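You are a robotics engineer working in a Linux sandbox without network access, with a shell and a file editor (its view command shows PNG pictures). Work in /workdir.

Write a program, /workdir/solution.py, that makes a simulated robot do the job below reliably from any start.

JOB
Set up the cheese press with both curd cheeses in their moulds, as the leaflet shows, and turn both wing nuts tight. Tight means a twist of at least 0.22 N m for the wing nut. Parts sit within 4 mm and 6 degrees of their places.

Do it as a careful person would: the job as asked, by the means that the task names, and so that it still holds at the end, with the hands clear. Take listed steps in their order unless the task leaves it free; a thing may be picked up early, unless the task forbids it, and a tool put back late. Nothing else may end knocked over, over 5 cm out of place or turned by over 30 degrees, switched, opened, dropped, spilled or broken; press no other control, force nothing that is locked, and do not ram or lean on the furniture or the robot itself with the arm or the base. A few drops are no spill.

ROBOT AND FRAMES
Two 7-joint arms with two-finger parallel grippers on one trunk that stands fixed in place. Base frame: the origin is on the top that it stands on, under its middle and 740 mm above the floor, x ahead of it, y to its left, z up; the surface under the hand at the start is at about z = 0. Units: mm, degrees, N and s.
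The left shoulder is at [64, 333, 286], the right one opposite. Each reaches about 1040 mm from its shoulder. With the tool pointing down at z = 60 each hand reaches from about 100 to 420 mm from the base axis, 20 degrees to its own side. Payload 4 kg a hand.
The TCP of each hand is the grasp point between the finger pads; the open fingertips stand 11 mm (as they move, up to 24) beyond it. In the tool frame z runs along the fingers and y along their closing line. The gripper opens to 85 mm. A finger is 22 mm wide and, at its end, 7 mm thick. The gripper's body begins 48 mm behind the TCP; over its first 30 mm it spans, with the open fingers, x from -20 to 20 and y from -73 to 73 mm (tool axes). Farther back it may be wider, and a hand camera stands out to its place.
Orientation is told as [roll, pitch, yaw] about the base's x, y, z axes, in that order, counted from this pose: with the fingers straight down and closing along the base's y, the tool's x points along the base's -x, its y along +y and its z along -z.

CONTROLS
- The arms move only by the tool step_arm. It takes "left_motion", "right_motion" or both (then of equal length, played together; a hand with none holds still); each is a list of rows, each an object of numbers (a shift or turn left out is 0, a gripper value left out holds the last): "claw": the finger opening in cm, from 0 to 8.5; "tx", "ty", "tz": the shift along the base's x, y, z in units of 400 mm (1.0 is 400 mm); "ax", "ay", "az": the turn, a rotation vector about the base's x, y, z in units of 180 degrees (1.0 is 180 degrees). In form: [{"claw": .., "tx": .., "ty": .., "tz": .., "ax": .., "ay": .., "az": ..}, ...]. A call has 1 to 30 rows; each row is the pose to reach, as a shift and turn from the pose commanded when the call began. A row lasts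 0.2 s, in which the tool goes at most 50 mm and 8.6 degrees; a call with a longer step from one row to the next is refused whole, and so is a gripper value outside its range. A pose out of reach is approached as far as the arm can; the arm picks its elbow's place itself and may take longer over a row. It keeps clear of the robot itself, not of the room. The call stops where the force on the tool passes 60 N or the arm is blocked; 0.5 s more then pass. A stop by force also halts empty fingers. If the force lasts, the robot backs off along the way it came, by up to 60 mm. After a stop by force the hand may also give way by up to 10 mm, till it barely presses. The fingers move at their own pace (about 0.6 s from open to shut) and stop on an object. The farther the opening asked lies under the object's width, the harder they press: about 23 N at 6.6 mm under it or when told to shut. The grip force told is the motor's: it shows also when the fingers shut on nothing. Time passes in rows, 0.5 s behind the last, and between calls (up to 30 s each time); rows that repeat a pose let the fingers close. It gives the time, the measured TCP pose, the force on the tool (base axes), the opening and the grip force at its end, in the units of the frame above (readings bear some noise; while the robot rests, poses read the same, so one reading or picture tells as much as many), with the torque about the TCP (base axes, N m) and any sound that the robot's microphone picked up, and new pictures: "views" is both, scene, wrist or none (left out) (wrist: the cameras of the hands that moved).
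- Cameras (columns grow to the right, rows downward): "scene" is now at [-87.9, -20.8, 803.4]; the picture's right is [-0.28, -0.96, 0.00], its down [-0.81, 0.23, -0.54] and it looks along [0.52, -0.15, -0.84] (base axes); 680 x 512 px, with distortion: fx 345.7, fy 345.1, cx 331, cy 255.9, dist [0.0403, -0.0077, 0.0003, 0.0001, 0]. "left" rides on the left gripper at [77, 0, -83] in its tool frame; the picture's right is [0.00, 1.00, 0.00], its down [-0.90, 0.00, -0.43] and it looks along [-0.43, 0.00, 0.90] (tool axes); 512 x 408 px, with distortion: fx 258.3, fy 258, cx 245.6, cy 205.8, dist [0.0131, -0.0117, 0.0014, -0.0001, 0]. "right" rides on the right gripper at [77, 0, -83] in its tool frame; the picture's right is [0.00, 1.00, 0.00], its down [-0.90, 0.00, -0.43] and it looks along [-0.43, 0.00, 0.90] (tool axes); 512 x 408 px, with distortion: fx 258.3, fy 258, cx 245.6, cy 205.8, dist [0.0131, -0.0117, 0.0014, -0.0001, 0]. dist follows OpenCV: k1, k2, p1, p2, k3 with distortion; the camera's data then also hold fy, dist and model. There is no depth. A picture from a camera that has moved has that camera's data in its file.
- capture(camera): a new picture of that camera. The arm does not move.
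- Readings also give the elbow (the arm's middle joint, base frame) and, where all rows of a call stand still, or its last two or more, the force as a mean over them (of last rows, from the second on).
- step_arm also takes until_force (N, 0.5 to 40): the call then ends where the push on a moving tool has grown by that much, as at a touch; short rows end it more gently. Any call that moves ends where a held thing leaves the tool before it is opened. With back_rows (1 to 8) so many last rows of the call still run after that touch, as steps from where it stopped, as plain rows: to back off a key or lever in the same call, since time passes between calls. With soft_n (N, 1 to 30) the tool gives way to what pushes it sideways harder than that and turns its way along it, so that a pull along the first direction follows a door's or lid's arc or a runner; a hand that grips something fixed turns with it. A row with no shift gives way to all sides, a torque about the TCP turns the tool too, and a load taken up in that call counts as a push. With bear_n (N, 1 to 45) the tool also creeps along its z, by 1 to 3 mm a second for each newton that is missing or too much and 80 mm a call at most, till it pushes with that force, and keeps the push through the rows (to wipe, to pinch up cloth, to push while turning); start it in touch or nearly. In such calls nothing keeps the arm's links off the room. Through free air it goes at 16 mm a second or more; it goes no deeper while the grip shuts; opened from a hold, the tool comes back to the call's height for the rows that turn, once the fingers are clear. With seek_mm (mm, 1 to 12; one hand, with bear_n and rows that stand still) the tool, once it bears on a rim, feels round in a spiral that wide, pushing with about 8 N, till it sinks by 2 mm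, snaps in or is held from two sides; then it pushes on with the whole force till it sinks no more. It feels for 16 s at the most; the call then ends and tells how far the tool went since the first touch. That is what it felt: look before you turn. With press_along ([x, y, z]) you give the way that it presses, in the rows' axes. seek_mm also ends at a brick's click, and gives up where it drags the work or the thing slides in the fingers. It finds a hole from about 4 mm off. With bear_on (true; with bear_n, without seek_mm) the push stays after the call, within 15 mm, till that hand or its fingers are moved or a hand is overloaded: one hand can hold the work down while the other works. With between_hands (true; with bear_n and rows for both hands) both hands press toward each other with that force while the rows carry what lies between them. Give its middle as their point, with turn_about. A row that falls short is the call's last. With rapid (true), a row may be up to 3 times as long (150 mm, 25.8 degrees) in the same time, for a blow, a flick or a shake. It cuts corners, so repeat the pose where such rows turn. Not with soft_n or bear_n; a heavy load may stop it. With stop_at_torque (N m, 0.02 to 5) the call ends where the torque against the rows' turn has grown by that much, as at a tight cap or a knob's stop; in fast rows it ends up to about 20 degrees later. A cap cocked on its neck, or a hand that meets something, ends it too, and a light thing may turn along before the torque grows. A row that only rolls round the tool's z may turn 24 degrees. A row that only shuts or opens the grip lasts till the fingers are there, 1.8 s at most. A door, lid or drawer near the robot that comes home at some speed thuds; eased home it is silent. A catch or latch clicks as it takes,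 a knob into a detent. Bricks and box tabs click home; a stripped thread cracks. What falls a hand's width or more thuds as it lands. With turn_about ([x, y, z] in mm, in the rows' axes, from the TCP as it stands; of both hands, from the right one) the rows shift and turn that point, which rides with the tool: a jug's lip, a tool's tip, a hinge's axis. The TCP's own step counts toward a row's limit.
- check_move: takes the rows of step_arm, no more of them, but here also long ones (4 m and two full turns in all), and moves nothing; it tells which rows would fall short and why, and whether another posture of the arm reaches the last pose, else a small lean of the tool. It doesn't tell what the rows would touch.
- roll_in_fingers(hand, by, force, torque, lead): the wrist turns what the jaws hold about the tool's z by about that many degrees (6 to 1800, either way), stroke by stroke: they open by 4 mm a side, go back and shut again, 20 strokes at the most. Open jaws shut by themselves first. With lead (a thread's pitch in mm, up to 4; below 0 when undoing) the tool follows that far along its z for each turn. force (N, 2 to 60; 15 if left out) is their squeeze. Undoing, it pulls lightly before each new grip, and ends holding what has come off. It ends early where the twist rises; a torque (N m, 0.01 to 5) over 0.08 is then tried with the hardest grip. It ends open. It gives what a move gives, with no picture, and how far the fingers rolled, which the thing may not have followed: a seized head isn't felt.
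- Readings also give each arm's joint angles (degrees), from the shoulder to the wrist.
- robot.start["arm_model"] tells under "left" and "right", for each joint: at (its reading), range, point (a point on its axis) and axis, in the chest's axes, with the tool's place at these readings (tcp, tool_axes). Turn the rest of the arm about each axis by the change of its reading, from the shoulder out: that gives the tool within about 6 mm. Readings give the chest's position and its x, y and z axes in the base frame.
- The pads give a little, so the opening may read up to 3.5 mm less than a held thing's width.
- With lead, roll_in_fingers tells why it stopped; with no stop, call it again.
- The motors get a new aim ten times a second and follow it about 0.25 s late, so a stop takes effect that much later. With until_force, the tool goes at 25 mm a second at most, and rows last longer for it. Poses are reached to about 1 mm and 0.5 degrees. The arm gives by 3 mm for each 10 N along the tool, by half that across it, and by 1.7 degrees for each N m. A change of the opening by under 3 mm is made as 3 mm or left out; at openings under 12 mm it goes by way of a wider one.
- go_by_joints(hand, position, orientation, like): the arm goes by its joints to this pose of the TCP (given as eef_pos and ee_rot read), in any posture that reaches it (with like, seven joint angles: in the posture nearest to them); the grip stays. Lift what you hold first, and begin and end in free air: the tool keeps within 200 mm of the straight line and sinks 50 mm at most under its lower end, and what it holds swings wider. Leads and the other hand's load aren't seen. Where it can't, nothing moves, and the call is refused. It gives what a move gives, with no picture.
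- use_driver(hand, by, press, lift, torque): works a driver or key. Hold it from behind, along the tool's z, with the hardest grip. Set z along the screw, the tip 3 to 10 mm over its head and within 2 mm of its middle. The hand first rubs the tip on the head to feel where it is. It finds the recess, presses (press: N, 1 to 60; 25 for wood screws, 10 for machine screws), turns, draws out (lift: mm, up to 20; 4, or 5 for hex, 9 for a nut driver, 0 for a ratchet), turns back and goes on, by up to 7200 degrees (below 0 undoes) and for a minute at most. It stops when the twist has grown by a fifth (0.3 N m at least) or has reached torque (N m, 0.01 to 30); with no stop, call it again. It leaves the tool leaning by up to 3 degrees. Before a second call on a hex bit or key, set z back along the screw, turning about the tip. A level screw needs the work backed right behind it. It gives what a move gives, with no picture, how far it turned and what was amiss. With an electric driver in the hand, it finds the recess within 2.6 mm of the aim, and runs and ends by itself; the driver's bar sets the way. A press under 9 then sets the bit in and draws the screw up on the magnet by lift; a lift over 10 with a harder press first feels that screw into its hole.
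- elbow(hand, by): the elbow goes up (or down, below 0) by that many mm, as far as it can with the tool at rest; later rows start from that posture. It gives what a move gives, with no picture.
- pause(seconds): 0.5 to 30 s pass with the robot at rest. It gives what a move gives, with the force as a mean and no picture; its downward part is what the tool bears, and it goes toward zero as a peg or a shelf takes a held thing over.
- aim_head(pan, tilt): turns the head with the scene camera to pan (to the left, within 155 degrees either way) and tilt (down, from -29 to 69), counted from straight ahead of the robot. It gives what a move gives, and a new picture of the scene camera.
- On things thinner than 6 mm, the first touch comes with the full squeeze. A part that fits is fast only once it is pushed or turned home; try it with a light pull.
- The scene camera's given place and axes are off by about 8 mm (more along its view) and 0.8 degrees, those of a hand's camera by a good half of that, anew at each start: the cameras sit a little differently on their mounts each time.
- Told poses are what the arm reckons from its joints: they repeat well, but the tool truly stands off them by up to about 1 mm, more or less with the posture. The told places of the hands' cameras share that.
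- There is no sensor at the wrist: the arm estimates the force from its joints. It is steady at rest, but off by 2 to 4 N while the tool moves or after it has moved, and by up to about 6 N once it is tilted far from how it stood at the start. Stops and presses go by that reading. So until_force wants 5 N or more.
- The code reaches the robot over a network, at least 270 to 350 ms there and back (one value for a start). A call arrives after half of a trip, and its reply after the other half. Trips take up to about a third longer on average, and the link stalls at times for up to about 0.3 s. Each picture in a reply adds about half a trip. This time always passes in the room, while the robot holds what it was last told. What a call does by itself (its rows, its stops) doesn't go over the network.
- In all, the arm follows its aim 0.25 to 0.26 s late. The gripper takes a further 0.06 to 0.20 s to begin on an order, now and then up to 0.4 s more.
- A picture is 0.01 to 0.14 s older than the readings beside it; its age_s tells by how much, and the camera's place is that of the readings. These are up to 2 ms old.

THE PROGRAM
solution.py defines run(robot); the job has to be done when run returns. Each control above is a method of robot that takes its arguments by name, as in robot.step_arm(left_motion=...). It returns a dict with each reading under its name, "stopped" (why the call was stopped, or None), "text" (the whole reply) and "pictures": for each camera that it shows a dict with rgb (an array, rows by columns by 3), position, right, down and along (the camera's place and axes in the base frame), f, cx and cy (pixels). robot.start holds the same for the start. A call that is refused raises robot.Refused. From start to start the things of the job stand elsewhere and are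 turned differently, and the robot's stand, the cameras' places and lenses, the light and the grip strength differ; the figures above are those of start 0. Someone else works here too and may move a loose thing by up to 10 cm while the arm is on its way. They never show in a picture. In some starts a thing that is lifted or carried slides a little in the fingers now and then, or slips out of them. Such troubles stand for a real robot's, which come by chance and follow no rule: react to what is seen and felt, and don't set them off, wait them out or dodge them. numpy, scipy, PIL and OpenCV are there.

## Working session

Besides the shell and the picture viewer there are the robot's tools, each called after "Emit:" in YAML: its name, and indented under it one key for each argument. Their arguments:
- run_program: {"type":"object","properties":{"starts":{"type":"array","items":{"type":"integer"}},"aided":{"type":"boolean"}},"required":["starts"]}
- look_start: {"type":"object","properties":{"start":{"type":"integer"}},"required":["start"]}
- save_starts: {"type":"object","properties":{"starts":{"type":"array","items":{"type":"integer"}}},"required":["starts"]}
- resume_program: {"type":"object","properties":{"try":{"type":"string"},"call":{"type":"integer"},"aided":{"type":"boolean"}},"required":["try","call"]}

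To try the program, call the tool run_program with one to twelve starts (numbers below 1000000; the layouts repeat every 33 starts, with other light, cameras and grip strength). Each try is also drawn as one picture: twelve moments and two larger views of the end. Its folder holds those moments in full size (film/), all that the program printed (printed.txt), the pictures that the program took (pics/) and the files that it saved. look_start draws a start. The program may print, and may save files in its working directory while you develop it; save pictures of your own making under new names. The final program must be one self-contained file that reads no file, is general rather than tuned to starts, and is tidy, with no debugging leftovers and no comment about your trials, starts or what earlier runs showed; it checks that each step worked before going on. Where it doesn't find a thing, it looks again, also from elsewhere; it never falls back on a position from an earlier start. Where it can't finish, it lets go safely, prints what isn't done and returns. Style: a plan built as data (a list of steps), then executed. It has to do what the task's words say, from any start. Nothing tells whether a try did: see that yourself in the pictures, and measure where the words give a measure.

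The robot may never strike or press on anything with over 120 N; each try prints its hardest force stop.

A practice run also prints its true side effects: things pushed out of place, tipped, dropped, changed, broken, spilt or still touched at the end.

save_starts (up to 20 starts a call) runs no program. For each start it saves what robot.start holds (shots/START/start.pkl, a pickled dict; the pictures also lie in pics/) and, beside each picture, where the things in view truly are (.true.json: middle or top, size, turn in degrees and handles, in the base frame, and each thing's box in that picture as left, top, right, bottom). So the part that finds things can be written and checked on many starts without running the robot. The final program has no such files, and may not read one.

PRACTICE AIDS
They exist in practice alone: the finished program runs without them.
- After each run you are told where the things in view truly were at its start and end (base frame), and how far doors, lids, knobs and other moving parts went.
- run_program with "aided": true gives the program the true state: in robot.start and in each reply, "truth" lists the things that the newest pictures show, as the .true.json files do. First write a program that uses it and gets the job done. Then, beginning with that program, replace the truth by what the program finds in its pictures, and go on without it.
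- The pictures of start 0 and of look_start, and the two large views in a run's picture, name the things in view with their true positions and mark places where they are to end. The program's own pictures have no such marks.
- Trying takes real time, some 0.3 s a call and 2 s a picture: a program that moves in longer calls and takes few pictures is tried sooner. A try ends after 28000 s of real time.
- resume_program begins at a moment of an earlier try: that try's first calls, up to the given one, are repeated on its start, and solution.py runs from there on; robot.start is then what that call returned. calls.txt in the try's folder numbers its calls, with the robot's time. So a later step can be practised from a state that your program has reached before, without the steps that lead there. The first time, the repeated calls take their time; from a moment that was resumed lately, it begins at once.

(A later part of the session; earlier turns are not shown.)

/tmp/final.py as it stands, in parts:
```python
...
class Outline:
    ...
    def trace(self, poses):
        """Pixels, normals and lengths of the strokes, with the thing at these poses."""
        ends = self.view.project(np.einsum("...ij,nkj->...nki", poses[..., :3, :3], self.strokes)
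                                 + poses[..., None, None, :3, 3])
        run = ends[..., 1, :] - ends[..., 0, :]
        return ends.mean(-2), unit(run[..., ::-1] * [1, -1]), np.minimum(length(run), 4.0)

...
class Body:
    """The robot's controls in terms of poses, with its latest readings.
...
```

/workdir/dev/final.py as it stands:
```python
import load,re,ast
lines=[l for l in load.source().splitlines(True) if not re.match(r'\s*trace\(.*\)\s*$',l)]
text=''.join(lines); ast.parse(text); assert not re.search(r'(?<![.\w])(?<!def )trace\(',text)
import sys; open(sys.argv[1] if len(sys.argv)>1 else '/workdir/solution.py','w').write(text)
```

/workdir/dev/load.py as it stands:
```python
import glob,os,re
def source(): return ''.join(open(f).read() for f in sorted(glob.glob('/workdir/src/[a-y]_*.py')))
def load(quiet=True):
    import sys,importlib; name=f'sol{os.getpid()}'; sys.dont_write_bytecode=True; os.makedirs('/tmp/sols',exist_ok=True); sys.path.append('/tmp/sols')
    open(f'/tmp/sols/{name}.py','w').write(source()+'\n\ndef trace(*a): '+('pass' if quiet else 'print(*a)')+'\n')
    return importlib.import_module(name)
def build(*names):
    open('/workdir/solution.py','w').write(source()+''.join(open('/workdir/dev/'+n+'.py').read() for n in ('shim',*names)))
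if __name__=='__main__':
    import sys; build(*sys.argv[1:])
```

Emit:
run_program:
  starts: [225,228,220,231]

```text
start 225: the program ran to its end; ended at 1321 s after 494 calls; force stops 0; side effects: none; picture: runs/039_start225/film.png
truly, at the start (base frame, mm): cheese press base middle [271.0, -63.0, 80.0], turned -11.0 degrees; whey tray middle [370.0, 191.0, 9.0], turned -99.0 degrees; wooden press bar middle [433.0, -348.0, 8.0], turned -91.0 degrees; red top bar middle [527.0, -283.0, 6.0], turned -96.0 degrees; cheese mould middle [503.0, 94.0, 24.0], turned -50.0 degrees; curd cheese middle [334.0, -280.0, 27.0], turned 10.0 degrees; wooden follower middle [622.0, 230.0, 14.0], turned 27.0 degrees; press spring middle [464.0, -525.0, 12.0], turned 145.0 degrees; cheese mould middle [188.0, 115.0, 24.0], turned -30.0 degrees; curd cheese middle [227.0, -373.0, 24.0], turned -36.0 degrees; wooden follower middle [223.0, 232.0, 14.0], turned 105.0 degrees; press spring middle [578.0, -460.0, 12.0], turned 176.0 degrees; wing nut middle [475.0, -18.0, 9.0], turned 46.0 degrees; wing nut middle [473.0, 407.0, 9.0], turned 11.0 degrees; cheese press leaflet middle [686.0, -82.0, 133.0], turned -93.0 degrees; curd board middle [301.0, -346.0, 5.0], turned -119.0 degrees
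truly, at the end (base frame, mm): cheese press base middle [270.0, -64.0, 80.0], turned -11.0 degrees; whey tray middle [269.0, -65.0, 33.0], turned 168.0 degrees; wooden press bar middle [270.0, -64.0, 102.0], turned -11.0 degrees; red top bar middle [271.0, -63.0, 139.0], turned -12.0 degrees; cheese mould middle [230.0, -56.0, 52.0], turned -1.0 degrees; wooden follower middle [231.0, -56.0, 80.0], turned 0.0 degrees; press spring middle [370.0, -86.0, 121.0], turned -171.0 degrees; cheese mould middle [309.0, -72.0, 52.0], turned -42.0 degrees; wooden follower middle [309.0, -72.0, 80.0], turned 49.0 degrees; wing nut middle [170.0, -44.0, 155.0], turned 101.0 degrees; wing nut middle [370.0, -84.0, 154.0], turned 139.0 degrees
set the first mould in its place: the mould is not where it was
The press is set up and both wing nuts are tight.

start 228: the program ran to its end; ended at 1312 s after 500 calls; force stops 0; side effects: none; picture: runs/039_start228/film.png
truly, at the start (base frame, mm): cheese press base middle [247.0, -72.0, 80.0], turned -18.0 degrees; whey tray middle [460.0, 162.0, 9.0], turned -58.0 degrees; wooden press bar middle [447.0, -350.0, 8.0], turned -90.0 degrees; red top bar middle [500.0, -317.0, 6.0], turned -87.0 degrees; cheese mould middle [479.0, -17.0, 24.0], turned -11.0 degrees; curd cheese middle [350.0, -333.0, 27.0], turned 102.0 degrees; wooden follower middle [281.0, 302.0, 14.0], turned -125.0 degrees; press spring middle [486.0, -501.0, 12.0], turned -49.0 degrees; cheese mould middle [388.0, 308.0, 24.0], turned 73.0 degrees; curd cheese middle [221.0, -270.0, 17.0], turned 61.0 degrees; wooden follower middle [193.0, 401.0, 14.0], turned 136.0 degrees; press spring middle [270.0, -397.0, 12.0], turned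 127.0 degrees; wing nut middle [569.0, 299.0, 9.0], turned 21.0 degrees; wing nut middle [285.0, 155.0, 9.0], turned 140.0 degrees; curd board middle [350.0, -315.0, 5.0], turned -90.0 degrees; cheese press leaflet middle [679.0, -29.0, 133.0], turned -92.0 degrees
truly, at the end (base frame, mm): cheese press base middle [246.0, -72.0, 80.0], turned -18.0 degrees; whey tray middle [247.0, -71.0, 33.0], turned -18.0 degrees; wooden press bar middle [246.0, -72.0, 102.0], turned -18.0 degrees; red top bar middle [247.0, -71.0, 140.0], turned -18.0 degrees; cheese mould middle [284.0, -82.0, 52.0], turned 31.0 degrees; wooden follower middle [211.0, -59.0, 80.0], turned -47.0 degrees; cheese mould middle [210.0, -59.0, 52.0], turned 40.0 degrees; curd cheese middle [285.0, -83.0, 49.0], turned 75.0 degrees; wooden follower middle [283.0, -83.0, 80.0], turned 178.0 degrees; wing nut middle [343.0, -103.0, 154.0], turned -140.0 degrees; wing nut middle [149.0, -40.0, 155.0], turned 116.0 degrees
set the first follower in its place: the follower is not where it was
set the second spring in its place: the spring is not where it was
The press is set up and both wing nuts are tight.

start 220: the program ran to its end; ended at 1352 s after 519 calls; force stops 0; side effects: none; picture: runs/039_start220/film.png
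truly, at the start (base frame, mm): cheese press base middle [384.0, -167.0, 80.0], turned -90.0 degrees; whey tray middle [173.0, 22.0, 9.0], turned 63.0 degrees; wooden press bar middle [438.0, -474.0, 8.0], turned -94.0 degrees; red top bar middle [613.0, -434.0, 6.0], turned 136.0 degrees; cheese mould middle [511.0, -125.0, 24.0], turned 77.0 degrees; curd cheese middle [207.0, -568.0, 17.0], turned -161.0 degrees; wooden follower middle [477.0, 32.0, 14.0], turned 73.0 degrees; press spring middle [337.0, -689.0, 12.0], turned -43.0 degrees; cheese mould middle [512.0, 242.0, 24.0], turned -132.0 degrees; curd cheese middle [262.0, -191.0, 17.0], turned -143.0 degrees; wooden follower middle [415.0, 173.0, 14.0], turned -157.0 degrees; press spring middle [266.0, -450.0, 12.0], turned 132.0 degrees; wing nut middle [176.0, 310.0, 9.0], turned -55.0 degrees; wing nut middle [377.0, 28.0, 9.0], turned -106.0 degrees; curd board middle [350.0, -415.0, 5.0], turned -90.0 degrees; cheese press leaflet middle [690.0, -95.0, 133.0], turned -94.0 degrees
truly, at the end (base frame, mm): cheese press base middle [384.0, -167.0, 80.0], turned -90.0 degrees; whey tray middle [385.0, -167.0, 33.0], turned 90.0 degrees; wooden press bar middle [384.0, -168.0, 102.0], turned -90.0 degrees; red top bar middle [385.0, -168.0, 140.0], turned 90.0 degrees; cheese mould middle [385.0, -127.0, 52.0], turned 104.0 degrees; wooden follower middle [386.0, -127.0, 80.0], turned 88.0 degrees; press spring middle [385.0, -67.0, 123.0], turned 6.0 degrees; cheese mould middle [386.0, -208.0, 52.0], turned 153.0 degrees; wooden follower middle [385.0, -208.0, 80.0], turned 133.0 degrees; press spring middle [384.0, -271.0, 121.0], turned -170.0 degrees; wing nut middle [384.0, -269.0, 154.0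], turned -158.0 degrees; wing nut middle [384.0, -65.0, 156.0], turned 64.0 degrees
set the first spring in its place: the right arm was stopped: stopped in row 7 (right hand): the held thing left the tool; the commanded pose is now the measured one
The press is set up and both wing nuts are tight.

start 231: the program ran to its end; ended at 1324 s after 516 calls; force stops 0; side effects: none; picture: runs/039_start231/film.png
truly, at the start (base frame, mm): cheese press base middle [284.0, -242.0, 80.0], turned -159.0 degrees; whey tray middle [393.0, 11.0, 9.0], turned -1.0 degrees; wooden press bar middle [516.0, -442.0, 8.0], turned -89.0 degrees; red top bar middle [462.0, -734.0, 6.0], turned -177.0 degrees; cheese mould middle [549.0, -158.0, 24.0], turned 113.0 degrees; curd cheese middle [634.0, -582.0, 17.0], turned -65.0 degrees; wooden follower middle [496.0, 290.0, 14.0], turned -142.0 degrees; press spring middle [435.0, -648.0, 12.0], turned -138.0 degrees; cheese mould middle [388.0, 193.0, 24.0], turned 145.0 degrees; curd cheese middle [297.0, -584.0, 23.0], turned -82.0 degrees; wooden follower middle [681.0, 139.0, 14.0], turned -91.0 degrees; press spring middle [576.0, -489.0, 12.0], turned -123.0 degrees; wing nut middle [568.0, 82.0, 9.0], turned -77.0 degrees; wing nut middle [710.0, 41.0, 9.0], turned 55.0 degrees; curd board middle [289.0, -477.0, 5.0], turned -67.0 degrees
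truly, at the end (base frame, mm): cheese press base middle [284.0, -242.0, 80.0], turned -159.0 degrees; whey tray middle [284.0, -243.0, 33.0], turned 21.0 degrees; wooden press bar middle [284.0, -242.0, 102.0], turned -160.0 degrees; red top bar middle [284.0, -243.0, 140.0], turned -159.0 degrees; cheese mould middle [247.0, -259.0, 52.0], turned 73.0 degrees; wooden follower middle [321.0, -230.0, 80.0], turned -151.0 degrees; press spring middle [190.0, -279.0, 121.0], turned -27.0 degrees; cheese mould middle [321.0, -229.0, 52.0], turned 106.0 degrees; wooden follower middle [248.0, -259.0, 80.0], turned -103.0 degrees; press spring middle [378.0, -207.0, 123.0], turned -58.0 degrees; wing nut middle [379.0, -206.0, 156.0], turned 136.0 degrees; wing nut middle [188.0, -279.0, 154.0], turned 147.0 degrees; curd board middle [289.0, -477.0, 5.0], turned -67.0 degrees
set the second follower in its place: the follower is not where it was
The press is set up and both wing nuts are tight.
```

```bash
cd /workdir; grep 'true up\|stroke\|SCREW\|  turn stopped' runs/039_start225/trace.txt | cut -c1-150 | head -75; for s in 228 220 231; do echo $s; grep 'true up' runs/039_start$s/trace.txt | sed 's/.*true up \[//; s/\].*//' | python3 -c "
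import sys,numpy as np
a=np.array([[float(x) for x in l.split()] for l in sys.stdin]); n=np.linalg.norm(a,axis=1); print(len(a),np.round(np.median(n),2),np.round(a[n>1.8],1).tolist())"; done; for s in 225 228 220 231; do echo $s; grep -B1 '  stroke' runs/039_start$s/trace.txt | grep ' turn ' | awk '{print}' | tail -n 3 | cut -c1-140; done
```

```text
868 SCREW -1 left 1.33 [ 73.32  16.02   0.   103.9    0.    60.08 -58.29]
879   stroke -1 153.87 True 0.15 [ 3.22 -0.98  0.  ] [ 6.3 -1.5  5.7]
884   true up [-0.28  0.62 -3.11] [ 0.8 -0.7  0.7]
893   stroke -1 153.45 True -0.01 [ 4.72 -1.88  0.  ] [ 9.4 -2.   2.9]
899   true up [-0.08 -0.38 -2.09] [ 1.  -0.4  0.4]
908   stroke -1 152.83 False 0.11 [ 4.72 -1.88 -0.79] [ 9.  -4.5  0. ]
913   true up [ 0.62 -0.48 -0.06] [ 0.   0.4 -0.1]
922   stroke -1 152.20 False 0.05 [ 4.02 -1.28 -0.56] [ 8.5 -4.   1.1]
927   true up [ 0.42  0.12 -0.04] [-0.1  0.  -0.1]
935   stroke -1 151.58 False 0.13 [ 4.52 -1.88 -0.84] [ 9.4 -5.   1.1]
941   true up [0.52 0.02 0.39] [0.1 0.1 0. ]
949   stroke -1 150.95 False -0.04 [ 4.22 -1.58 -0.31] [ 8.6 -4.   0.6]
955   true up [0.32 0.12 0.31] [ 1.1 -0.1  0. ]
963   stroke -1 150.33 False 0.18 [ 4.22 -1.68 -0.19] [ 7.9 -3.9 -0.2]
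968   true up [-0.08 -0.18  0.24] [0.8 0.2 0.8]
978   stroke -1 149.70 False -0.06 [ 4.52 -1.78 -0.36] [10.5 -3.4  1.1]
983   true up [ 0.32 -0.38  0.36] [ 0.1 -0.4  0.3]
991   stroke -1 149.08 False 0.07 [ 4.12 -1.68 -0.34] [ 8.3 -3.8  0.4]
996   true up [ 0.52 -0.18  0.19] [0.8 0.7 0.8]
1006   stroke -1 148.45 False 0.11 [ 4.02 -1.48 -0.41] [ 9.1 -3.   0. ]
1012   true up [ 0.32 -0.08  0.21] [ 1.4 -0.5  0.1]
1020   stroke -1 147.83 False 0.06 [ 4.22 -1.98 -0.29] [ 6.3 -4.4  1.6]
1026   true up [ 0.52 -0.08  0.34] [ 0.6 -0.5  0.3]
1038   stroke -1 147.20 False 0.12 [ 3.52 -1.48 -0.46] [ 7.8 -4.5  1.1]
1054 SCREW 1 left 1.85 [ 53.14  32.01   0.    78.32   0.    69.67 -68.1 ]
1065   stroke 1 152.10 True -0.08 [6.35 1.45 0.  ] [9.4 2.  5.4]
1071   true up [ 0.05 -0.45 -3.12] [0.8 0.  0.7]
1080   stroke 1 151.57 True 0.02 [6.25 1.45 0.  ] [8.4 1.1 3.7]
1085   true up [-0.45  0.55 -3.2 ] [-0.2 -0.8 -0.1]
1093   stroke 1 150.94 False -0.12 [ 6.85  1.45 -0.7 ] [9.4 1.3 0.2]
1098   true up [ 0.85 -0.15  0.53] [ 0.2 -1.   0.1]
1107   stroke 1 150.32 False -0.11 [ 6.65  1.15 -0.47] [ 9.1  0.8 -0.4]
1112   true up [ 0.35 -0.65  0.85] [ 0.6 -0.7  0.2]
1121   stroke 1 149.69 False 0.13 [ 6.85  1.15 -0.05] [8.8 1.6 0.7]
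1126   true up [ 0.35 -0.25  0.28] [ 0.8 -0.2  1.1]
1135   stroke 1 149.07 False -0.03 [ 6.55  1.15 -0.42] [10.2 -0.5  0.7]
1140   true up [ 0.55 -0.25  0.4 ] [ 0.9 -1.9 -0.3]
1148   stroke 1 148.44 False 0.14 [ 6.35  0.95 -0.2 ] [ 9.1 -0.2  0.8]
1153   true up [ 0.35 -0.25  0.83] [ 1.  -0.1  0.1]
1162   stroke 1 147.82 False 0.00 [ 6.35  0.95 -0.37] [11.4 -0.9 -0.2]
1167   true up [-0.05 -0.75  0.74] [ 0.5 -0.2  0.2]
1177   stroke 1 147.19 False -0.01 [ 6.85  1.05 -0.06] [ 9.2 -0.3 -0.5]
1182   true up [-0.05 -0.35  0.74] [ 1.2 -0.5 -0.9]
1190   stroke 1 146.57 False 0.08 [ 6.75  0.95 -0.06] [9.9 0.1 0.9]
1196   true up [0.05 0.15 0.04] [ 1.1 -0.7 -0.6]
1204   stroke 1 145.94 False 0.05 [ 6.15  0.95 -0.16] [10.7 -0.9  0.5]
1210   true up [ 0.25 -0.55  0.84] [1.5 0.  1. ]
1220   stroke 1 145.32 False 0.01 [6.15 0.45 0.24] [ 9.7 -0.3  0.4]
1225   true up [0.05 0.05 0.64] [ 0.2 -1.4  0.5]
1234   stroke 1 144.69 False -0.03 [0.45 0.75 0.04] [2.9 2.6 0.8]
1238   true up [ 0.55 -0.35  0.94] [1.7 0.7 0.7]
1244   turn stopped in row 5 (left hand): the torque grew by the amount  20.45 -0.15 16.90 174.83 [0.3 1.  0.6] [  9.  -28.4]
1256   turn stopped in row 4 (left hand): the torque grew by the amount  74.28 0.66 19.10 174.33 [ 2.7 -0.9  0. ] [-5.1 17.5]
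1256   stroke 1 144.07 False 0.66 [2.35 1.55 0.24] [ 2.7 -0.9  0. ]
1267 SCREW -1 left 1.45 [ 73.55  15.98   0.   103.96   0.    60.06 -58.52]
1276   turn stopped in row 5 (left hand): the torque grew by the amount  50.97 0.34 16.90 174.39 [ 0.5 -1.4  0.6] [-13.9   0.6]
1286   stroke -1 146.15 False 0.62 [ 2.99 -0.02  0.3 ] [ 2.7 -3.6  0.9]
1298 SCREW 1 left 1.43 [ 53.27  32.02   0.    78.3    0.    69.68 -68.24]
1307   turn stopped in row 6 (left hand): the torque grew by the amount  71.27 0.49 18.00 174.18 [ 0.6 -1.7  0.1] [-19.3   7.7]
1308   stroke 1 143.72 False 1.05 [3.96 1.75 0.09] [ 0.1 -3.   0. ]
228
24 0.74 [[-0.4, -0.0, -2.0], [0.2, -0.4, -2.2], [-0.2, 0.7, -2.9]]
220
24 1.04 []
231
23 1.14 [[0.6, -0.4, -3.6], [0.3, 0.5, -3.9], [-0.2, -0.2, -2.0], [0.6, 0.5, -3.8]]
225
1256   turn stopped in row 4 (left hand): the torque grew by the amount  74.28 0.66 19.10 174.33 [ 2.7 -0.9  0. ] [-5.1 17.5]
1286   turn None 80.97 0.62 18.40 174.39 [ 2.7 -3.6  0.9] [-21.1  26. ]
1308   turn None 74.27 1.05 18.70 174.18 [ 0.1 -3.   0. ] [-19.9   9.8]
228
1252   turn stopped in row 1 (left hand): the torque grew by the amount  170.72 0.76 18.00 173.82 [0.  0.  0.5] [-42.7  91.1]
1278   turn None 64.84 0.79 17.60 174.03 [-0.6 -1.6  0.2] [-18.6   8.8]
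1300   turn None 154.37 0.80 17.60 174.22 [ 3.8  1.2 -0.5] [-39.3  91. ]
220
1292   turn None 180.00 0.29 16.80 173.99 [2.2 2.2 1.4] [  38.6 -108.9]
1322   turn None 57.04 0.98 17.60 173.89 [-1.5 -3.1  2. ] [ 6.8 -1.6]
1340   turn None 53.17 0.91 17.60 174.25 [ 0.2 -0.5  1.1] [  9.6 -15.2]
231
1230   turn None 180.00 0.38 17.20 174.45 [-0.3  0.6  0.4] [-38.4 103.6]
1260   turn None 79.22 1.01 20.40 174.35 [-0.7  2.1 -0.3] [-3.6 16.1]
1307   turn stopped in row 1 (left hand): the torque grew by the amount  153.13 0.67 18.10 173.78 [ 1.1  2.2 -2.7] [12.3 -9.8]
```

```bash
cd /workdir/dev && python3 final.py && python3 unused.py ../solution.py && cp ../solution.py ../final_040.py && cp -r ../src ../src_040 && grep -c "trace(" ../solution.py; grep -n "open(\|pickle\|truth" ../solution.py
```

```text
2499 lines; over 120: 0 max 120
3
```

Emit:
run_program:
  starts: [235,236,237,238,239,240,241,242,243,244,245,246]

```text
start 235: the program ran to its end; ended at 1269 s after 497 calls; force stops 0; side effects: none; picture: runs/040_start235/film.png
truly, at the start (base frame, mm): cheese press base middle [354.0, -74.0, 80.0], turned 173.0 degrees; whey tray middle [248.0, 177.0, 9.0], turned 6.0 degrees; wooden press bar middle [392.0, -389.0, 8.0], turned -88.0 degrees; red top bar middle [447.0, -347.0, 6.0], turned -90.0 degrees; cheese mould middle [457.0, 115.0, 24.0], turned -23.0 degrees; curd cheese middle [574.0, -395.0, 17.0], turned -170.0 degrees; wooden follower middle [374.0, 275.0, 14.0], turned -87.0 degrees; press spring middle [337.0, -590.0, 12.0], turned 36.0 degrees; cheese mould middle [517.0, 263.0, 24.0], turned 51.0 degrees; curd cheese middle [258.0, -305.0, 23.0], turned 65.0 degrees; wooden follower middle [243.0, 383.0, 14.0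], turned 38.0 degrees; wing nut middle [209.0, 282.0, 9.0], turned -115.0 degrees; wing nut middle [481.0, 365.0, 9.0], turned 139.0 degrees; cheese press leaflet middle [632.0, -83.0, 133.0], turned -94.0 degrees; curd board middle [300.0, -386.0, 5.0], turned -100.0 degrees
truly, at the end (base frame, mm): cheese press base middle [354.0, -74.0, 80.0], turned 173.0 degrees; whey tray middle [354.0, -73.0, 33.0], turned -7.0 degrees; wooden press bar middle [355.0, -74.0, 102.0], turned -7.0 degrees; red top bar middle [355.0, -73.0, 140.0], turned -7.0 degrees; cheese mould middle [394.0, -78.0, 52.0], turned -44.0 degrees; curd cheese middle [393.0, -77.0, 49.0], turned -161.0 degrees; wooden follower middle [394.0, -78.0, 80.0], turned -139.0 degrees; cheese mould middle [315.0, -68.0, 52.0], turned -31.0 degrees; wooden follower middle [316.0, -68.0, 80.0], turned 122.0 degrees; press spring middle [456.0, -86.0, 122.0], turned 130.0 degrees; wing nut middle [253.0, -61.0, 155.0], turned -131.0 degrees; wing nut middle [456.0, -87.0, 154.0], turned -137.0 degrees
set the first cheese in its place: the cheese has to be taken another way
The press is set up and both wing nuts are tight.

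start 236: the program ran to its end; ended at 1460 s after 520 calls; force stops 0; side effects: none; picture: runs/040_start236/film.png
truly, at the start (base frame, mm): cheese press base middle [333.0, 143.0, 80.0], turned -143.0 degrees; whey tray middle [491.0, 298.0, 9.0], turned -42.0 degrees; wooden press bar middle [207.0, -201.0, 8.0], turned -136.0 degrees; red top bar middle [412.0, -131.0, 6.0], turned -123.0 degrees; cheese mould middle [651.0, 194.0, 24.0], turned -78.0 degrees; curd cheese middle [276.0, -291.0, 17.0], turned -91.0 degrees; wooden follower middle [709.0, 380.0, 14.0], turned 3.0 degrees; press spring middle [401.0, -9.0, 12.0], turned -139.0 degrees; cheese mould middle [559.0, 107.0, 24.0], turned 108.0 degrees; curd cheese middle [46.0, -119.0, 17.0], turned -167.0 degrees; wooden follower middle [535.0, 438.0, 14.0], turned -107.0 degrees; press spring middle [95.0, 35.0, 12.0], turned -165.0 degrees; wing nut middle [459.0, 89.0, 9.0], turned 94.0 degrees; wing nut middle [830.0, 306.0, 9.0], turned -86.0 degrees; cheese press leaflet middle [614.0, -148.0, 133.0], turned -135.0 degrees; curd board middle [202.0, -81.0, 5.0], turned -135.0 degrees
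truly, at the end (base frame, mm): cheese press base middle [333.0, 143.0, 80.0], turned -143.0 degrees; whey tray middle [333.0, 142.0, 33.0], turned -143.0 degrees; wooden press bar middle [334.0, 143.0, 102.0], turned -143.0 degrees; red top bar middle [334.0, 143.0, 140.0], turned -143.0 degrees; cheese mould middle [301.0, 117.0, 52.0], turned -86.0 degrees; wooden follower middle [367.0, 165.0, 80.0], turned -80.0 degrees; cheese mould middle [367.0, 166.0, 52.0], turned 82.0 degrees; wooden follower middle [302.0, 118.0, 79.0], turned -176.0 degrees; press spring middle [253.0, 83.0, 121.0], turned 126.0 degrees; wing nut middle [415.0, 204.0, 156.0], turned -72.0 degrees; wing nut middle [252.0, 82.0, 154.0], turned -48.0 degrees
set the tray in its place: the left arm was stopped: stopped in row 6 (left hand): the held thing left the tool; the commanded pose is now the measured one
set the first mould in its place: the mould is not where it was
set the wooden bar in its place: the wooden bar jams 16 mm over its seat
The press is set up and both wing nuts are tight.

start 237: the program ran to its end; ended at 1388 s after 529 calls; force stops 0; side effects: none; picture: runs/040_start237/film.png
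truly, at the start (base frame, mm): cheese press base middle [255.0, -47.0, 80.0], turned 138.0 degrees; whey tray middle [180.0, 193.0, 9.0], turned 174.0 degrees; wooden press bar middle [564.0, -392.0, 8.0], turned -101.0 degrees; red top bar middle [650.0, -409.0, 6.0], turned -89.0 degrees; cheese mould middle [516.0, 36.0, 24.0], turned -146.0 degrees; curd cheese middle [293.0, -498.0, 17.0], turned 115.0 degrees; wooden follower middle [426.0, 324.0, 14.0], turned -84.0 degrees; press spring middle [423.0, -427.0, 12.0], turned 126.0 degrees; cheese mould middle [522.0, 195.0, 24.0], turned -60.0 degrees; curd cheese middle [307.0, -377.0, 27.0], turned 56.0 degrees; wooden follower middle [502.0, 318.0, 14.0], turned 91.0 degrees; press spring middle [206.0, -281.0, 12.0], turned 3.0 degrees; wing nut middle [487.0, -68.0, 9.0], turned -79.0 degrees; wing nut middle [344.0, 289.0, 9.0], turned -54.0 degrees; curd board middle [342.0, -331.0, 5.0], turned -92.0 degrees; cheese press leaflet middle [688.0, 0.0, 133.0], turned -87.0 degrees
truly, at the end (base frame, mm): cheese press base middle [255.0, -47.0, 80.0], turned 138.0 degrees; whey tray middle [255.0, -46.0, 33.0], turned 137.0 degrees; wooden press bar middle [255.0, -48.0, 102.0], turned -42.0 degrees; red top bar middle [254.0, -47.0, 140.0], turned -42.0 degrees; cheese mould middle [283.0, -74.0, 52.0], turned -98.0 degrees; wooden follower middle [226.0, -22.0, 80.0], turned -142.0 degrees; press spring middle [181.0, 21.0, 121.0], turned -134.0 degrees; cheese mould middle [225.0, -21.0, 52.0], turned -87.0 degrees; wooden follower middle [283.0, -73.0, 80.0], turned -12.0 degrees; press spring middle [329.0, -115.0, 123.0], turned 36.0 degrees; wing nut middle [179.0, 22.0, 154.0], turned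 98.0 degrees; wing nut middle [330.0, -116.0, 156.0], turned -72.0 degrees
set the wooden bar in its place: the wooden bar is not where it was
set the wooden bar in its place: the right arm was stopped: stopped in row 7 (right hand): the held thing left the tool; the commanded pose is now the measured one
set the wooden bar in its place: the right arm was stopped: stopped in row 5 (right hand): the held thing left the tool; the commanded pose is now the measured one
set the first spring in its place: the right arm was stopped: stopped (right hand): the held thing left the tool; the commanded pose is now the measured one
The press is set up and both wing nuts are tight.

start 238: the program ran to its end; ended at 1389 s after 498 calls; force stops 0; side effects: none; picture: runs/040_start238/film.png
truly, at the start (base frame, mm): cheese press base middle [442.0, 77.0, 80.0], turned -47.0 degrees; whey tray middle [459.0, 358.0, 9.0], turned 119.0 degrees; wooden press bar middle [232.0, -170.0, 8.0], turned -133.0 degrees; red top bar middle [202.0, -336.0, 6.0], turned -146.0 degrees; cheese mould middle [562.0, 167.0, 24.0], turned -146.0 degrees; curd cheese middle [388.0, -148.0, 17.0], turned -36.0 degrees; wooden follower middle [651.0, 210.0, 14.0], turned -51.0 degrees; press spring middle [-9.0, -167.0, 12.0], turned 119.0 degrees; cheese mould middle [845.0, 124.0, 24.0], turned 179.0 degrees; curd cheese middle [206.0, 31.0, 17.0], turned -50.0 degrees; wooden follower middle [611.0, 454.0, 14.0], turned 79.0 degrees; press spring middle [99.0, 35.0, 12.0], turned 164.0 degrees; wing nut middle [737.0, 63.0, 9.0], turned -104.0 degrees; wing nut middle [725.0, 334.0, 9.0], turned 17.0 degrees; cheese press leaflet middle [584.0, -177.0, 133.0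], turned -134.0 degrees; curd board middle [166.0, -117.0, 5.0], turned -135.0 degrees
truly, at the end (base frame, mm): cheese press base middle [442.0, 77.0, 80.0], turned -47.0 degrees; whey tray middle [442.0, 77.0, 33.0], turned -47.0 degrees; wooden press bar middle [442.0, 77.0, 102.0], turned 133.0 degrees; red top bar middle [443.0, 77.0, 140.0], turned 133.0 degrees; cheese mould middle [468.0, 47.0, 52.0], turned -147.0 degrees; wooden follower middle [468.0, 46.0, 79.0], turned -53.0 degrees; press spring middle [374.0, 150.0, 123.0], turned -124.0 degrees; cheese mould middle [414.0, 104.0, 52.0], turned -49.0 degrees; wooden follower middle [415.0, 103.0, 80.0], turned 62.0 degrees; press spring middle [511.0, 3.0, 121.0], turned 58.0 degrees; wing nut middle [511.0, 2.0, 154.0], turned 27.0 degrees; wing nut middle [372.0, 151.0, 156.0], turned 123.0 degrees
set the first wing nut in its place: the left arm was stopped: stopped (left hand): the held thing left the tool; the commanded pose is now the measured one
set the first wing nut in its place: the left arm was stopped: stopped (left hand): the held thing left the tool; the commanded pose is now the measured one
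The press is set up and both wing nuts are tight.

start 239: the program ran to its end; ended at 1287 s after 494 calls; force stops 0; side effects: none; picture: runs/040_start239/film.png
truly, at the start (base frame, mm): cheese press base middle [365.0, -139.0, 80.0], turned -125.0 degrees; whey tray middle [305.0, 187.0, 9.0], turned 49.0 degrees; wooden press bar middle [483.0, -439.0, 8.0], turned -93.0 degrees; red top bar middle [640.0, -565.0, 6.0], turned -111.0 degrees; cheese mould middle [557.0, -238.0, 24.0], turned -87.0 degrees; curd cheese middle [586.0, -392.0, 17.0], turned 136.0 degrees; wooden follower middle [594.0, 295.0, 14.0], turned -40.0 degrees; press spring middle [315.0, -563.0, 12.0], turned 62.0 degrees; cheese mould middle [672.0, 130.0, 24.0], turned 35.0 degrees; curd cheese middle [359.0, -658.0, 17.0], turned 76.0 degrees; wooden follower middle [534.0, 193.0, 14.0], turned -37.0 degrees; press spring middle [211.0, -370.0, 12.0], turned 9.0 degrees; wing nut middle [584.0, -127.0, 9.0], turned -33.0 degrees; wing nut middle [508.0, 103.0, 9.0], turned 99.0 degrees; cheese press leaflet middle [740.0, -201.0, 133.0], turned -89.0 degrees; curd board middle [400.0, -465.0, 5.0], turned -90.0 degrees
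truly, at the end (base frame, mm): cheese press base middle [365.0, -139.0, 80.0], turned -125.0 degrees; whey tray middle [366.0, -139.0, 33.0], turned 55.0 degrees; wooden press bar middle [365.0, -140.0, 102.0], turned -125.0 degrees; red top bar middle [366.0, -138.0, 141.0], turned 55.0 degrees; cheese mould middle [389.0, -107.0, 52.0], turned -32.0 degrees; wooden follower middle [345.0, -172.0, 80.0], turned -61.0 degrees; cheese mould middle [344.0, -172.0, 52.0], turned -46.0 degrees; wooden follower middle [389.0, -108.0, 80.0], turned -88.0 degrees; press spring middle [308.0, -222.0, 122.0], turned 24.0 degrees; wing nut middle [307.0, -223.0, 156.0], turned -95.0 degrees; wing nut middle [424.0, -55.0, 156.0], turned -54.0 degrees
set the first follower in its place: the follower is not where it was
set the wooden bar in its place: the wooden bar jams 5 mm over its seat
The press is set up and both wing nuts are tight.

start 240: the program ran to its end; ended at 1313 s after 505 calls; force stops 0; side effects: none; picture: runs/040_start240/film.png
truly, at the start (base frame, mm): cheese press base middle [234.0, -110.0, 80.0], turned -43.0 degrees; whey tray middle [257.0, 97.0, 9.0], turned 177.0 degrees; wooden press bar middle [379.0, -451.0, 8.0], turned -91.0 degrees; red top bar middle [600.0, -426.0, 6.0], turned -112.0 degrees; cheese mould middle [467.0, 38.0, 24.0], turned 65.0 degrees; wooden follower middle [174.0, 380.0, 14.0], turned 8.0 degrees; press spring middle [147.0, -309.0, 12.0], turned 132.0 degrees; cheese mould middle [479.0, 240.0, 24.0], turned -112.0 degrees; curd cheese middle [474.0, -302.0, 17.0], turned 61.0 degrees; wooden follower middle [261.0, 254.0, 14.0], turned 48.0 degrees; press spring middle [164.0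, -375.0, 12.0], turned -158.0 degrees; wing nut middle [529.0, 319.0, 9.0], turned -73.0 degrees; wing nut middle [486.0, -66.0, 9.0], turned -158.0 degrees; curd board middle [300.0, -365.0, 5.0], turned -90.0 degrees; cheese press leaflet middle [638.0, -69.0, 133.0], turned -91.0 degrees
truly, at the end (base frame, mm): cheese press base middle [234.0, -110.0, 80.0], turned -43.0 degrees; whey tray middle [235.0, -109.0, 33.0], turned 137.0 degrees; wooden press bar middle [234.0, -110.0, 102.0], turned -43.0 degrees; red top bar middle [234.0, -109.0, 139.0], turned -43.0 degrees; cheese mould middle [206.0, -81.0, 52.0], turned 112.0 degrees; wooden follower middle [264.0, -136.0, 80.0], turned 175.0 degrees; press spring middle [308.0, -179.0, 122.0], turned 139.0 degrees; cheese mould middle [263.0, -135.0, 52.0], turned -170.0 degrees; wooden follower middle [207.0, -82.0, 80.0], turned 95.0 degrees; wing nut middle [159.0, -41.0, 155.0], turned 134.0 degrees; wing nut middle [309.0, -179.0, 154.0], turned 137.0 degrees
set the second spring in its place: the spring is not where it was
The press is set up and both wing nuts are tight.

start 241: the program ran to its end; ended at 952 s after 348 calls; force stops 0; side effects: none; picture: runs/040_start241/film.png
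truly, at the start (base frame, mm): cheese press base middle [293.0, -167.0, 80.0], turned -86.0 degrees; whey tray middle [255.0, 110.0, 9.0], turned -90.0 degrees; wooden press bar middle [332.0, -446.0, 8.0], turned -92.0 degrees; red top bar middle [407.0, -302.0, 6.0], turned 91.0 degrees; cheese mould middle [441.0, -105.0, 24.0], turned -69.0 degrees; curd cheese middle [148.0, -171.0, 17.0], turned -22.0 degrees; wooden follower middle [471.0, 331.0, 14.0], turned -74.0 degrees; cheese mould middle [432.0, 179.0, 24.0], turned -4.0 degrees; curd cheese middle [423.0, -671.0, 17.0], turned -129.0 degrees; wooden follower middle [144.0, 241.0, 14.0], turned 152.0 degrees; press spring middle [413.0, -475.0, 12.0], turned -57.0 degrees; wing nut middle [412.0, 41.0, 9.0], turned 6.0 degrees; wing nut middle [125.0, 77.0, 9.0], turned 137.0 degrees; cheese press leaflet middle [595.0, -126.0, 133.0], turned -89.0 degrees; curd board middle [250.0, -415.0, 5.0], turned -90.0 degrees
truly, at the end (base frame, mm): cheese press base middle [293.0, -167.0, 80.0], turned -86.0 degrees; whey tray middle [294.0, -167.0, 33.0], turned 94.0 degrees; wooden press bar middle [294.0, -167.0, 102.0], turned -86.0 degrees; red top bar middle [407.0, -302.0, 6.0], turned 91.0 degrees; cheese mould middle [296.0, -206.0, 52.0], turned -65.0 degrees; wooden follower middle [296.0, -205.0, 80.0], turned -71.0 degrees; press spring middle [286.0, -67.0, 122.0], turned 102.0 degrees; cheese mould middle [292.0, -128.0, 52.0], turned -90.0 degrees; wooden follower middle [292.0, -128.0, 80.0], turned 155.0 degrees; press spring middle [413.0, -475.0, 12.0], turned -57.0 degrees; wing nut middle [412.0, 41.0, 9.0], turned 6.0 degrees; wing nut middle [125.0, 77.0, 9.0], turned 137.0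 degrees; curd board middle [250.0, -415.0, 5.0], turned -90.0 degrees
set the wooden bar in its place: the wooden bar jams 26 mm over its seat
set the second spring in its place: the spring is not where it was
set the second spring in its place: the spring is not where it was
set the second spring in its place: the spring is not where it was
set the second spring in its place: the spring is not where it was
set the second spring in its place: the spring is not where it was
set the second spring in its place: the spring is not where it was
Not done: set the second spring in its place; set the red bar in its place; set the first wing nut in its place; set the second wing nut in its place; turn the first wing nut down to the bar; turn the second wing nut tight; turn the first wing nut tight; try the second wing nut again

start 242: the program ran to its end; ended at 1389 s after 527 calls; force stops 0; side effects: none; picture: runs/040_start242/film.png
truly, at the start (base frame, mm): cheese press base middle [293.0, 99.0, 80.0], turned -133.0 degrees; whey tray middle [459.0, 290.0, 9.0], turned -137.0 degrees; wooden press bar middle [-76.0, 75.0, 8.0], turned 31.0 degrees; red top bar middle [190.0, -277.0, 6.0], turned 121.0 degrees; cheese mould middle [209.0, 347.0, 24.0], turned -43.0 degrees; curd cheese middle [-36.0, -157.0, 17.0], turned 50.0 degrees; wooden follower middle [467.0, 428.0, 14.0], turned -127.0 degrees; press spring middle [101.0, 90.0, 12.0], turned 133.0 degrees; cheese mould middle [576.0, 257.0, 24.0], turned 178.0 degrees; curd cheese middle [93.0, -126.0, 27.0], turned 56.0 degrees; wooden follower middle [746.0, 199.0, 14.0], turned -48.0 degrees; press spring middle [-74.0, -220.0, 12.0], turned -42.0 degrees; wing nut middle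 [473.0, 179.0, 9.0], turned 176.0 degrees; wing nut middle [592.0, 389.0, 9.0], turned -60.0 degrees; cheese press leaflet middle [579.0, -34.0, 133.0], turned -135.0 degrees; curd board middle [105.0, -60.0, 5.0], turned -134.0 degrees
truly, at the end (base frame, mm): cheese press base middle [293.0, 99.0, 80.0], turned -133.0 degrees; whey tray middle [294.0, 98.0, 33.0], turned -133.0 degrees; wooden press bar middle [294.0, 100.0, 102.0], turned 47.0 degrees; red top bar middle [294.0, 98.0, 140.0], turned -133.0 degrees; cheese mould middle [267.0, 70.0, 52.0], turned -85.0 degrees; wooden follower middle [322.0, 126.0, 80.0], turned -170.0 degrees; cheese mould middle [321.0, 127.0, 52.0], turned 166.0 degrees; wooden follower middle [268.0, 70.0, 80.0], turned -165.0 degrees; wing nut middle [224.0, 24.0, 154.0], turned 50.0 degrees; wing nut middle [363.0, 173.0, 155.0], turned 165.0 degrees
set the second cheese in its place: the left arm was stopped: stopped in row 6 (left hand): the held thing left the tool; the commanded pose is now the measured one
The press is set up and both wing nuts are tight.

start 243: the program ran to its end; ended at 1415 s after 525 calls; force stops 0; side effects: none; picture: runs/040_start243/film.png
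truly, at the start (base frame, mm): cheese press base middle [342.0, -89.0, 80.0], turned -172.0 degrees; whey tray middle [430.0, 164.0, 9.0], turned -92.0 degrees; wooden press bar middle [484.0, -402.0, 8.0], turned -92.0 degrees; red top bar middle [555.0, -403.0, 6.0], turned 89.0 degrees; cheese mould middle [580.0, -76.0, 24.0], turned -139.0 degrees; curd cheese middle [705.0, -389.0, 17.0], turned 66.0 degrees; wooden follower middle [693.0, 281.0, 14.0], turned -133.0 degrees; press spring middle [271.0, -311.0, 12.0], turned -30.0 degrees; cheese mould middle [535.0, 180.0, 24.0], turned 104.0 degrees; curd cheese middle [491.0, -627.0, 17.0], turned 149.0 degrees; wooden follower middle [670.0, 178.0, 14.0], turned 14.0 degrees; press spring middle [236.0, -427.0, 12.0], turned 176.0 degrees; wing nut middle [339.0, 390.0, 9.0], turned 118.0 degrees; wing nut middle [347.0, 190.0, 9.0], turned -84.0 degrees; curd board middle [400.0, -365.0, 5.0], turned -90.0 degrees; cheese press leaflet middle [750.0, -87.0, 133.0], turned -92.0 degrees
truly, at the end (base frame, mm): cheese press base middle [343.0, -89.0, 80.0], turned -172.0 degrees; whey tray middle [342.0, -90.0, 33.0], turned -172.0 degrees; wooden press bar middle [343.0, -90.0, 102.0], turned 7.0 degrees; red top bar middle [343.0, -90.0, 140.0], turned -173.0 degrees; cheese mould middle [382.0, -85.0, 52.0], turned -132.0 degrees; wooden follower middle [382.0, -85.0, 80.0], turned -142.0 degrees; press spring middle [243.0, -103.0, 121.0], turned 9.0 degrees; cheese mould middle [303.0, -96.0, 52.0], turned 36.0 degrees; wooden follower middle [303.0, -96.0, 80.0], turned -25.0 degrees; press spring middle [443.0, -78.0, 123.0], turned -130.0 degrees; wing nut middle [241.0, -103.0, 154.0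], turned -103.0 degrees; wing nut middle [444.0, -76.0, 156.0], turned 78.0 degrees
set the wooden bar in its place: the wooden bar jams 3 mm over its seat
The press is set up and both wing nuts are tight.

start 244: the program ran to its end; ended at 1486 s after 557 calls; force stops 0; side effects: none; picture: runs/040_start244/film.png
truly, at the start (base frame, mm): cheese press base middle [369.0, -129.0, 80.0], turned -44.0 degrees; whey tray middle [92.0, -134.0, 9.0], turned 150.0 degrees; wooden press bar middle [339.0, -337.0, 8.0], turned -27.0 degrees; red top bar middle [762.0, -188.0, 6.0], turned 3.0 degrees; cheese mould middle [487.0, -63.0, 24.0], turned 16.0 degrees; curd cheese middle [570.0, -239.0, 27.0], turned 2.0 degrees; wooden follower middle [53.0, 135.0, 14.0], turned 102.0 degrees; press spring middle [704.0, -512.0, 12.0], turned 39.0 degrees; cheese mould middle [174.0, 107.0, 24.0], turned 123.0 degrees; curd cheese middle [538.0, -549.0, 17.0], turned 15.0 degrees; wooden follower middle [248.0, 200.0, 14.0], turned 129.0 degrees; press spring middle [604.0, -478.0, 12.0], turned -171.0 degrees; wing nut middle [331.0, 97.0, 9.0], turned 69.0 degrees; wing nut middle [348.0, 251.0, 9.0], turned -147.0 degrees; cheese press leaflet middle [565.0, 105.0, 133.0], turned -42.0 degrees; curd board middle [598.0, -309.0, 5.0], turned -51.0 degrees
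truly, at the end (base frame, mm): cheese press base middle [370.0, -129.0, 80.0], turned -44.0 degrees; whey tray middle [370.0, -129.0, 33.0], turned 136.0 degrees; wooden press bar middle [370.0, -128.0, 102.0], turned -44.0 degrees; red top bar middle [370.0, -128.0, 140.0], turned -44.0 degrees; cheese mould middle [399.0, -155.0, 52.0], turned -14.0 degrees; wooden follower middle [400.0, -156.0, 80.0], turned -17.0 degrees; press spring middle [442.0, -197.0, 121.0], turned 34.0 degrees; cheese mould middle [342.0, -100.0, 52.0], turned 104.0 degrees; wooden follower middle [342.0, -100.0, 80.0], turned 144.0 degrees; press spring middle [297.0, -59.0, 122.0], turned -65.0 degrees; wing nut middle [296.0, -58.0, 155.0], turned 92.0 degrees; wing nut middle [443.0, -199.0, 154.0], turned -16.0 degrees
set the first cheese in its place: the cheese has left the fingers
set the first cheese in its place: the right arm was stopped: stopped in row 1 (right hand): the held thing left the tool; the commanded pose is now the measured one
set the first cheese in its place: the cheese is not where it was
set the second cheese in its place: the right arm was stopped: stopped (right hand): the held thing left the tool; the commanded pose is now the measured one
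set the first follower in its place: the right arm was stopped: stopped (right hand): the held thing left the tool; the commanded pose is now the measured one
set the second spring in its place: the right arm was stopped: stopped (right hand): the held thing left the tool; the commanded pose is now the measured one
set the first wing nut in its place: the right arm was stopped: stopped in row 5 (right hand): the held thing left the tool; the commanded pose is now the measured one
The press is set up and both wing nuts are tight.

start 245: the program ran to its end; ended at 1155 s after 443 calls; force stops 0; side effects: none; picture: runs/040_start245/film.png
truly, at the start (base frame, mm): cheese press base middle [336.0, -103.0, 80.0], turned 42.0 degrees; whey tray middle [170.0, 120.0, 9.0], turned -48.0 degrees; wooden press bar middle [639.0, -223.0, 8.0], turned 140.0 degrees; red top bar middle [807.0, -154.0, 6.0], turned -40.0 degrees; cheese mould middle [394.0, 136.0, 24.0], turned -155.0 degrees; curd cheese middle [645.0, -382.0, 17.0], turned 148.0 degrees; wooden follower middle [109.0, 9.0, 14.0], turned -154.0 degrees; press spring middle [499.0, -430.0, 12.0], turned -178.0 degrees; cheese mould middle [-67.0, 134.0, 24.0], turned 20.0 degrees; curd cheese middle [382.0, -288.0, 17.0], turned 91.0 degrees; wooden follower middle [306.0, 321.0, 14.0], turned -119.0 degrees; press spring middle [745.0, -205.0, 12.0], turned 9.0 degrees; wing nut middle [266.0, 210.0, 9.0], turned -102.0 degrees; wing nut middle [543.0, 0.0, 9.0], turned -142.0 degrees; curd board middle [541.0, -258.0, 5.0], turned -45.0 degrees; cheese press leaflet middle [577.0, 191.0, 133.0], turned -47.0 degrees
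truly, at the end (base frame, mm): cheese press base middle [336.0, -104.0, 80.0], turned 42.0 degrees; whey tray middle [336.0, -104.0, 33.0], turned -139.0 degrees; wooden press bar middle [336.0, -103.0, 102.0], turned 42.0 degrees; red top bar middle [335.0, -104.0, 141.0], turned -139.0 degrees; cheese mould middle [366.0, -77.0, 52.0], turned -160.0 degrees; curd cheese middle [365.0, -76.0, 49.0], turned -173.0 degrees; wooden follower middle [306.0, -128.0, 80.0], turned 172.0 degrees; press spring middle [411.0, -37.0, 122.0], turned -90.0 degrees; cheese mould middle [307.0, -128.0, 52.0], turned -104.0 degrees; curd cheese middle [307.0, -127.0, 49.0], turned 122.0 degrees; wooden follower middle [367.0, -78.0, 80.0], turned -93.0 degrees; wing nut middle [412.0, -36.0, 156.0], turned -168.0 degrees; wing nut middle [260.0, -171.0, 156.0], turned 1.0 degrees
set the second spring in its place: the spring is not where it was
set the second spring in its place: the spring is not where it was
The press is set up and both wing nuts are tight.

start 246: the program ran to its end; ended at 1192 s after 452 calls; force stops 0; side effects: none; picture: runs/040_start246/film.png
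truly, at the start (base frame, mm): cheese press base middle [360.0, -79.0, 80.0], turned -170.0 degrees; whey tray middle [395.0, 138.0, 9.0], turned -91.0 degrees; wooden press bar middle [484.0, -402.0, 8.0], turned -92.0 degrees; red top bar middle [554.0, -434.0, 6.0], turned -87.0 degrees; cheese mould middle [541.0, 152.0, 24.0], turned 171.0 degrees; curd cheese middle [664.0, -494.0, 17.0], turned 59.0 degrees; wooden follower middle [416.0, 344.0, 14.0], turned -105.0 degrees; press spring middle [547.0, -247.0, 12.0], turned -169.0 degrees; cheese mould middle [202.0, 75.0, 24.0], turned 44.0 degrees; curd cheese middle [257.0, -237.0, 17.0], turned 90.0 degrees; wooden follower middle [593.0, 238.0, 14.0], turned -51.0 degrees; press spring middle [610.0, -369.0, 12.0], turned -167.0 degrees; wing nut middle [575.0, -111.0, 9.0], turned 108.0 degrees; wing nut middle [304.0, 86.0, 9.0], turned 60.0 degrees; curd board middle [400.0, -365.0, 5.0], turned -90.0 degrees
truly, at the end (base frame, mm): cheese press base middle [360.0, -79.0, 80.0], turned -170.0 degrees; whey tray middle [359.0, -79.0, 33.0], turned 10.0 degrees; wooden press bar middle [359.0, -79.0, 102.0], turned -170.0 degrees; red top bar middle [360.0, -78.0, 140.0], turned 10.0 degrees; cheese mould middle [320.0, -86.0, 52.0], turned -160.0 degrees; wooden follower middle [321.0, -87.0, 80.0], turned 159.0 degrees; cheese mould middle [400.0, -73.0, 52.0], turned -5.0 degrees; curd cheese middle [319.0, -86.0, 49.0], turned 111.0 degrees; wooden follower middle [399.0, -73.0, 80.0], turned -56.0 degrees; wing nut middle [460.0, -62.0, 154.0], turned -55.0 degrees; wing nut middle [259.0, -96.0, 155.0], turned 119.0 degrees
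set the second wing nut in its place: the right arm was stopped: stopped in row 7 (right hand): the held thing left the tool; the commanded pose is now the measured one
The press is set up and both wing nuts are tight.
```

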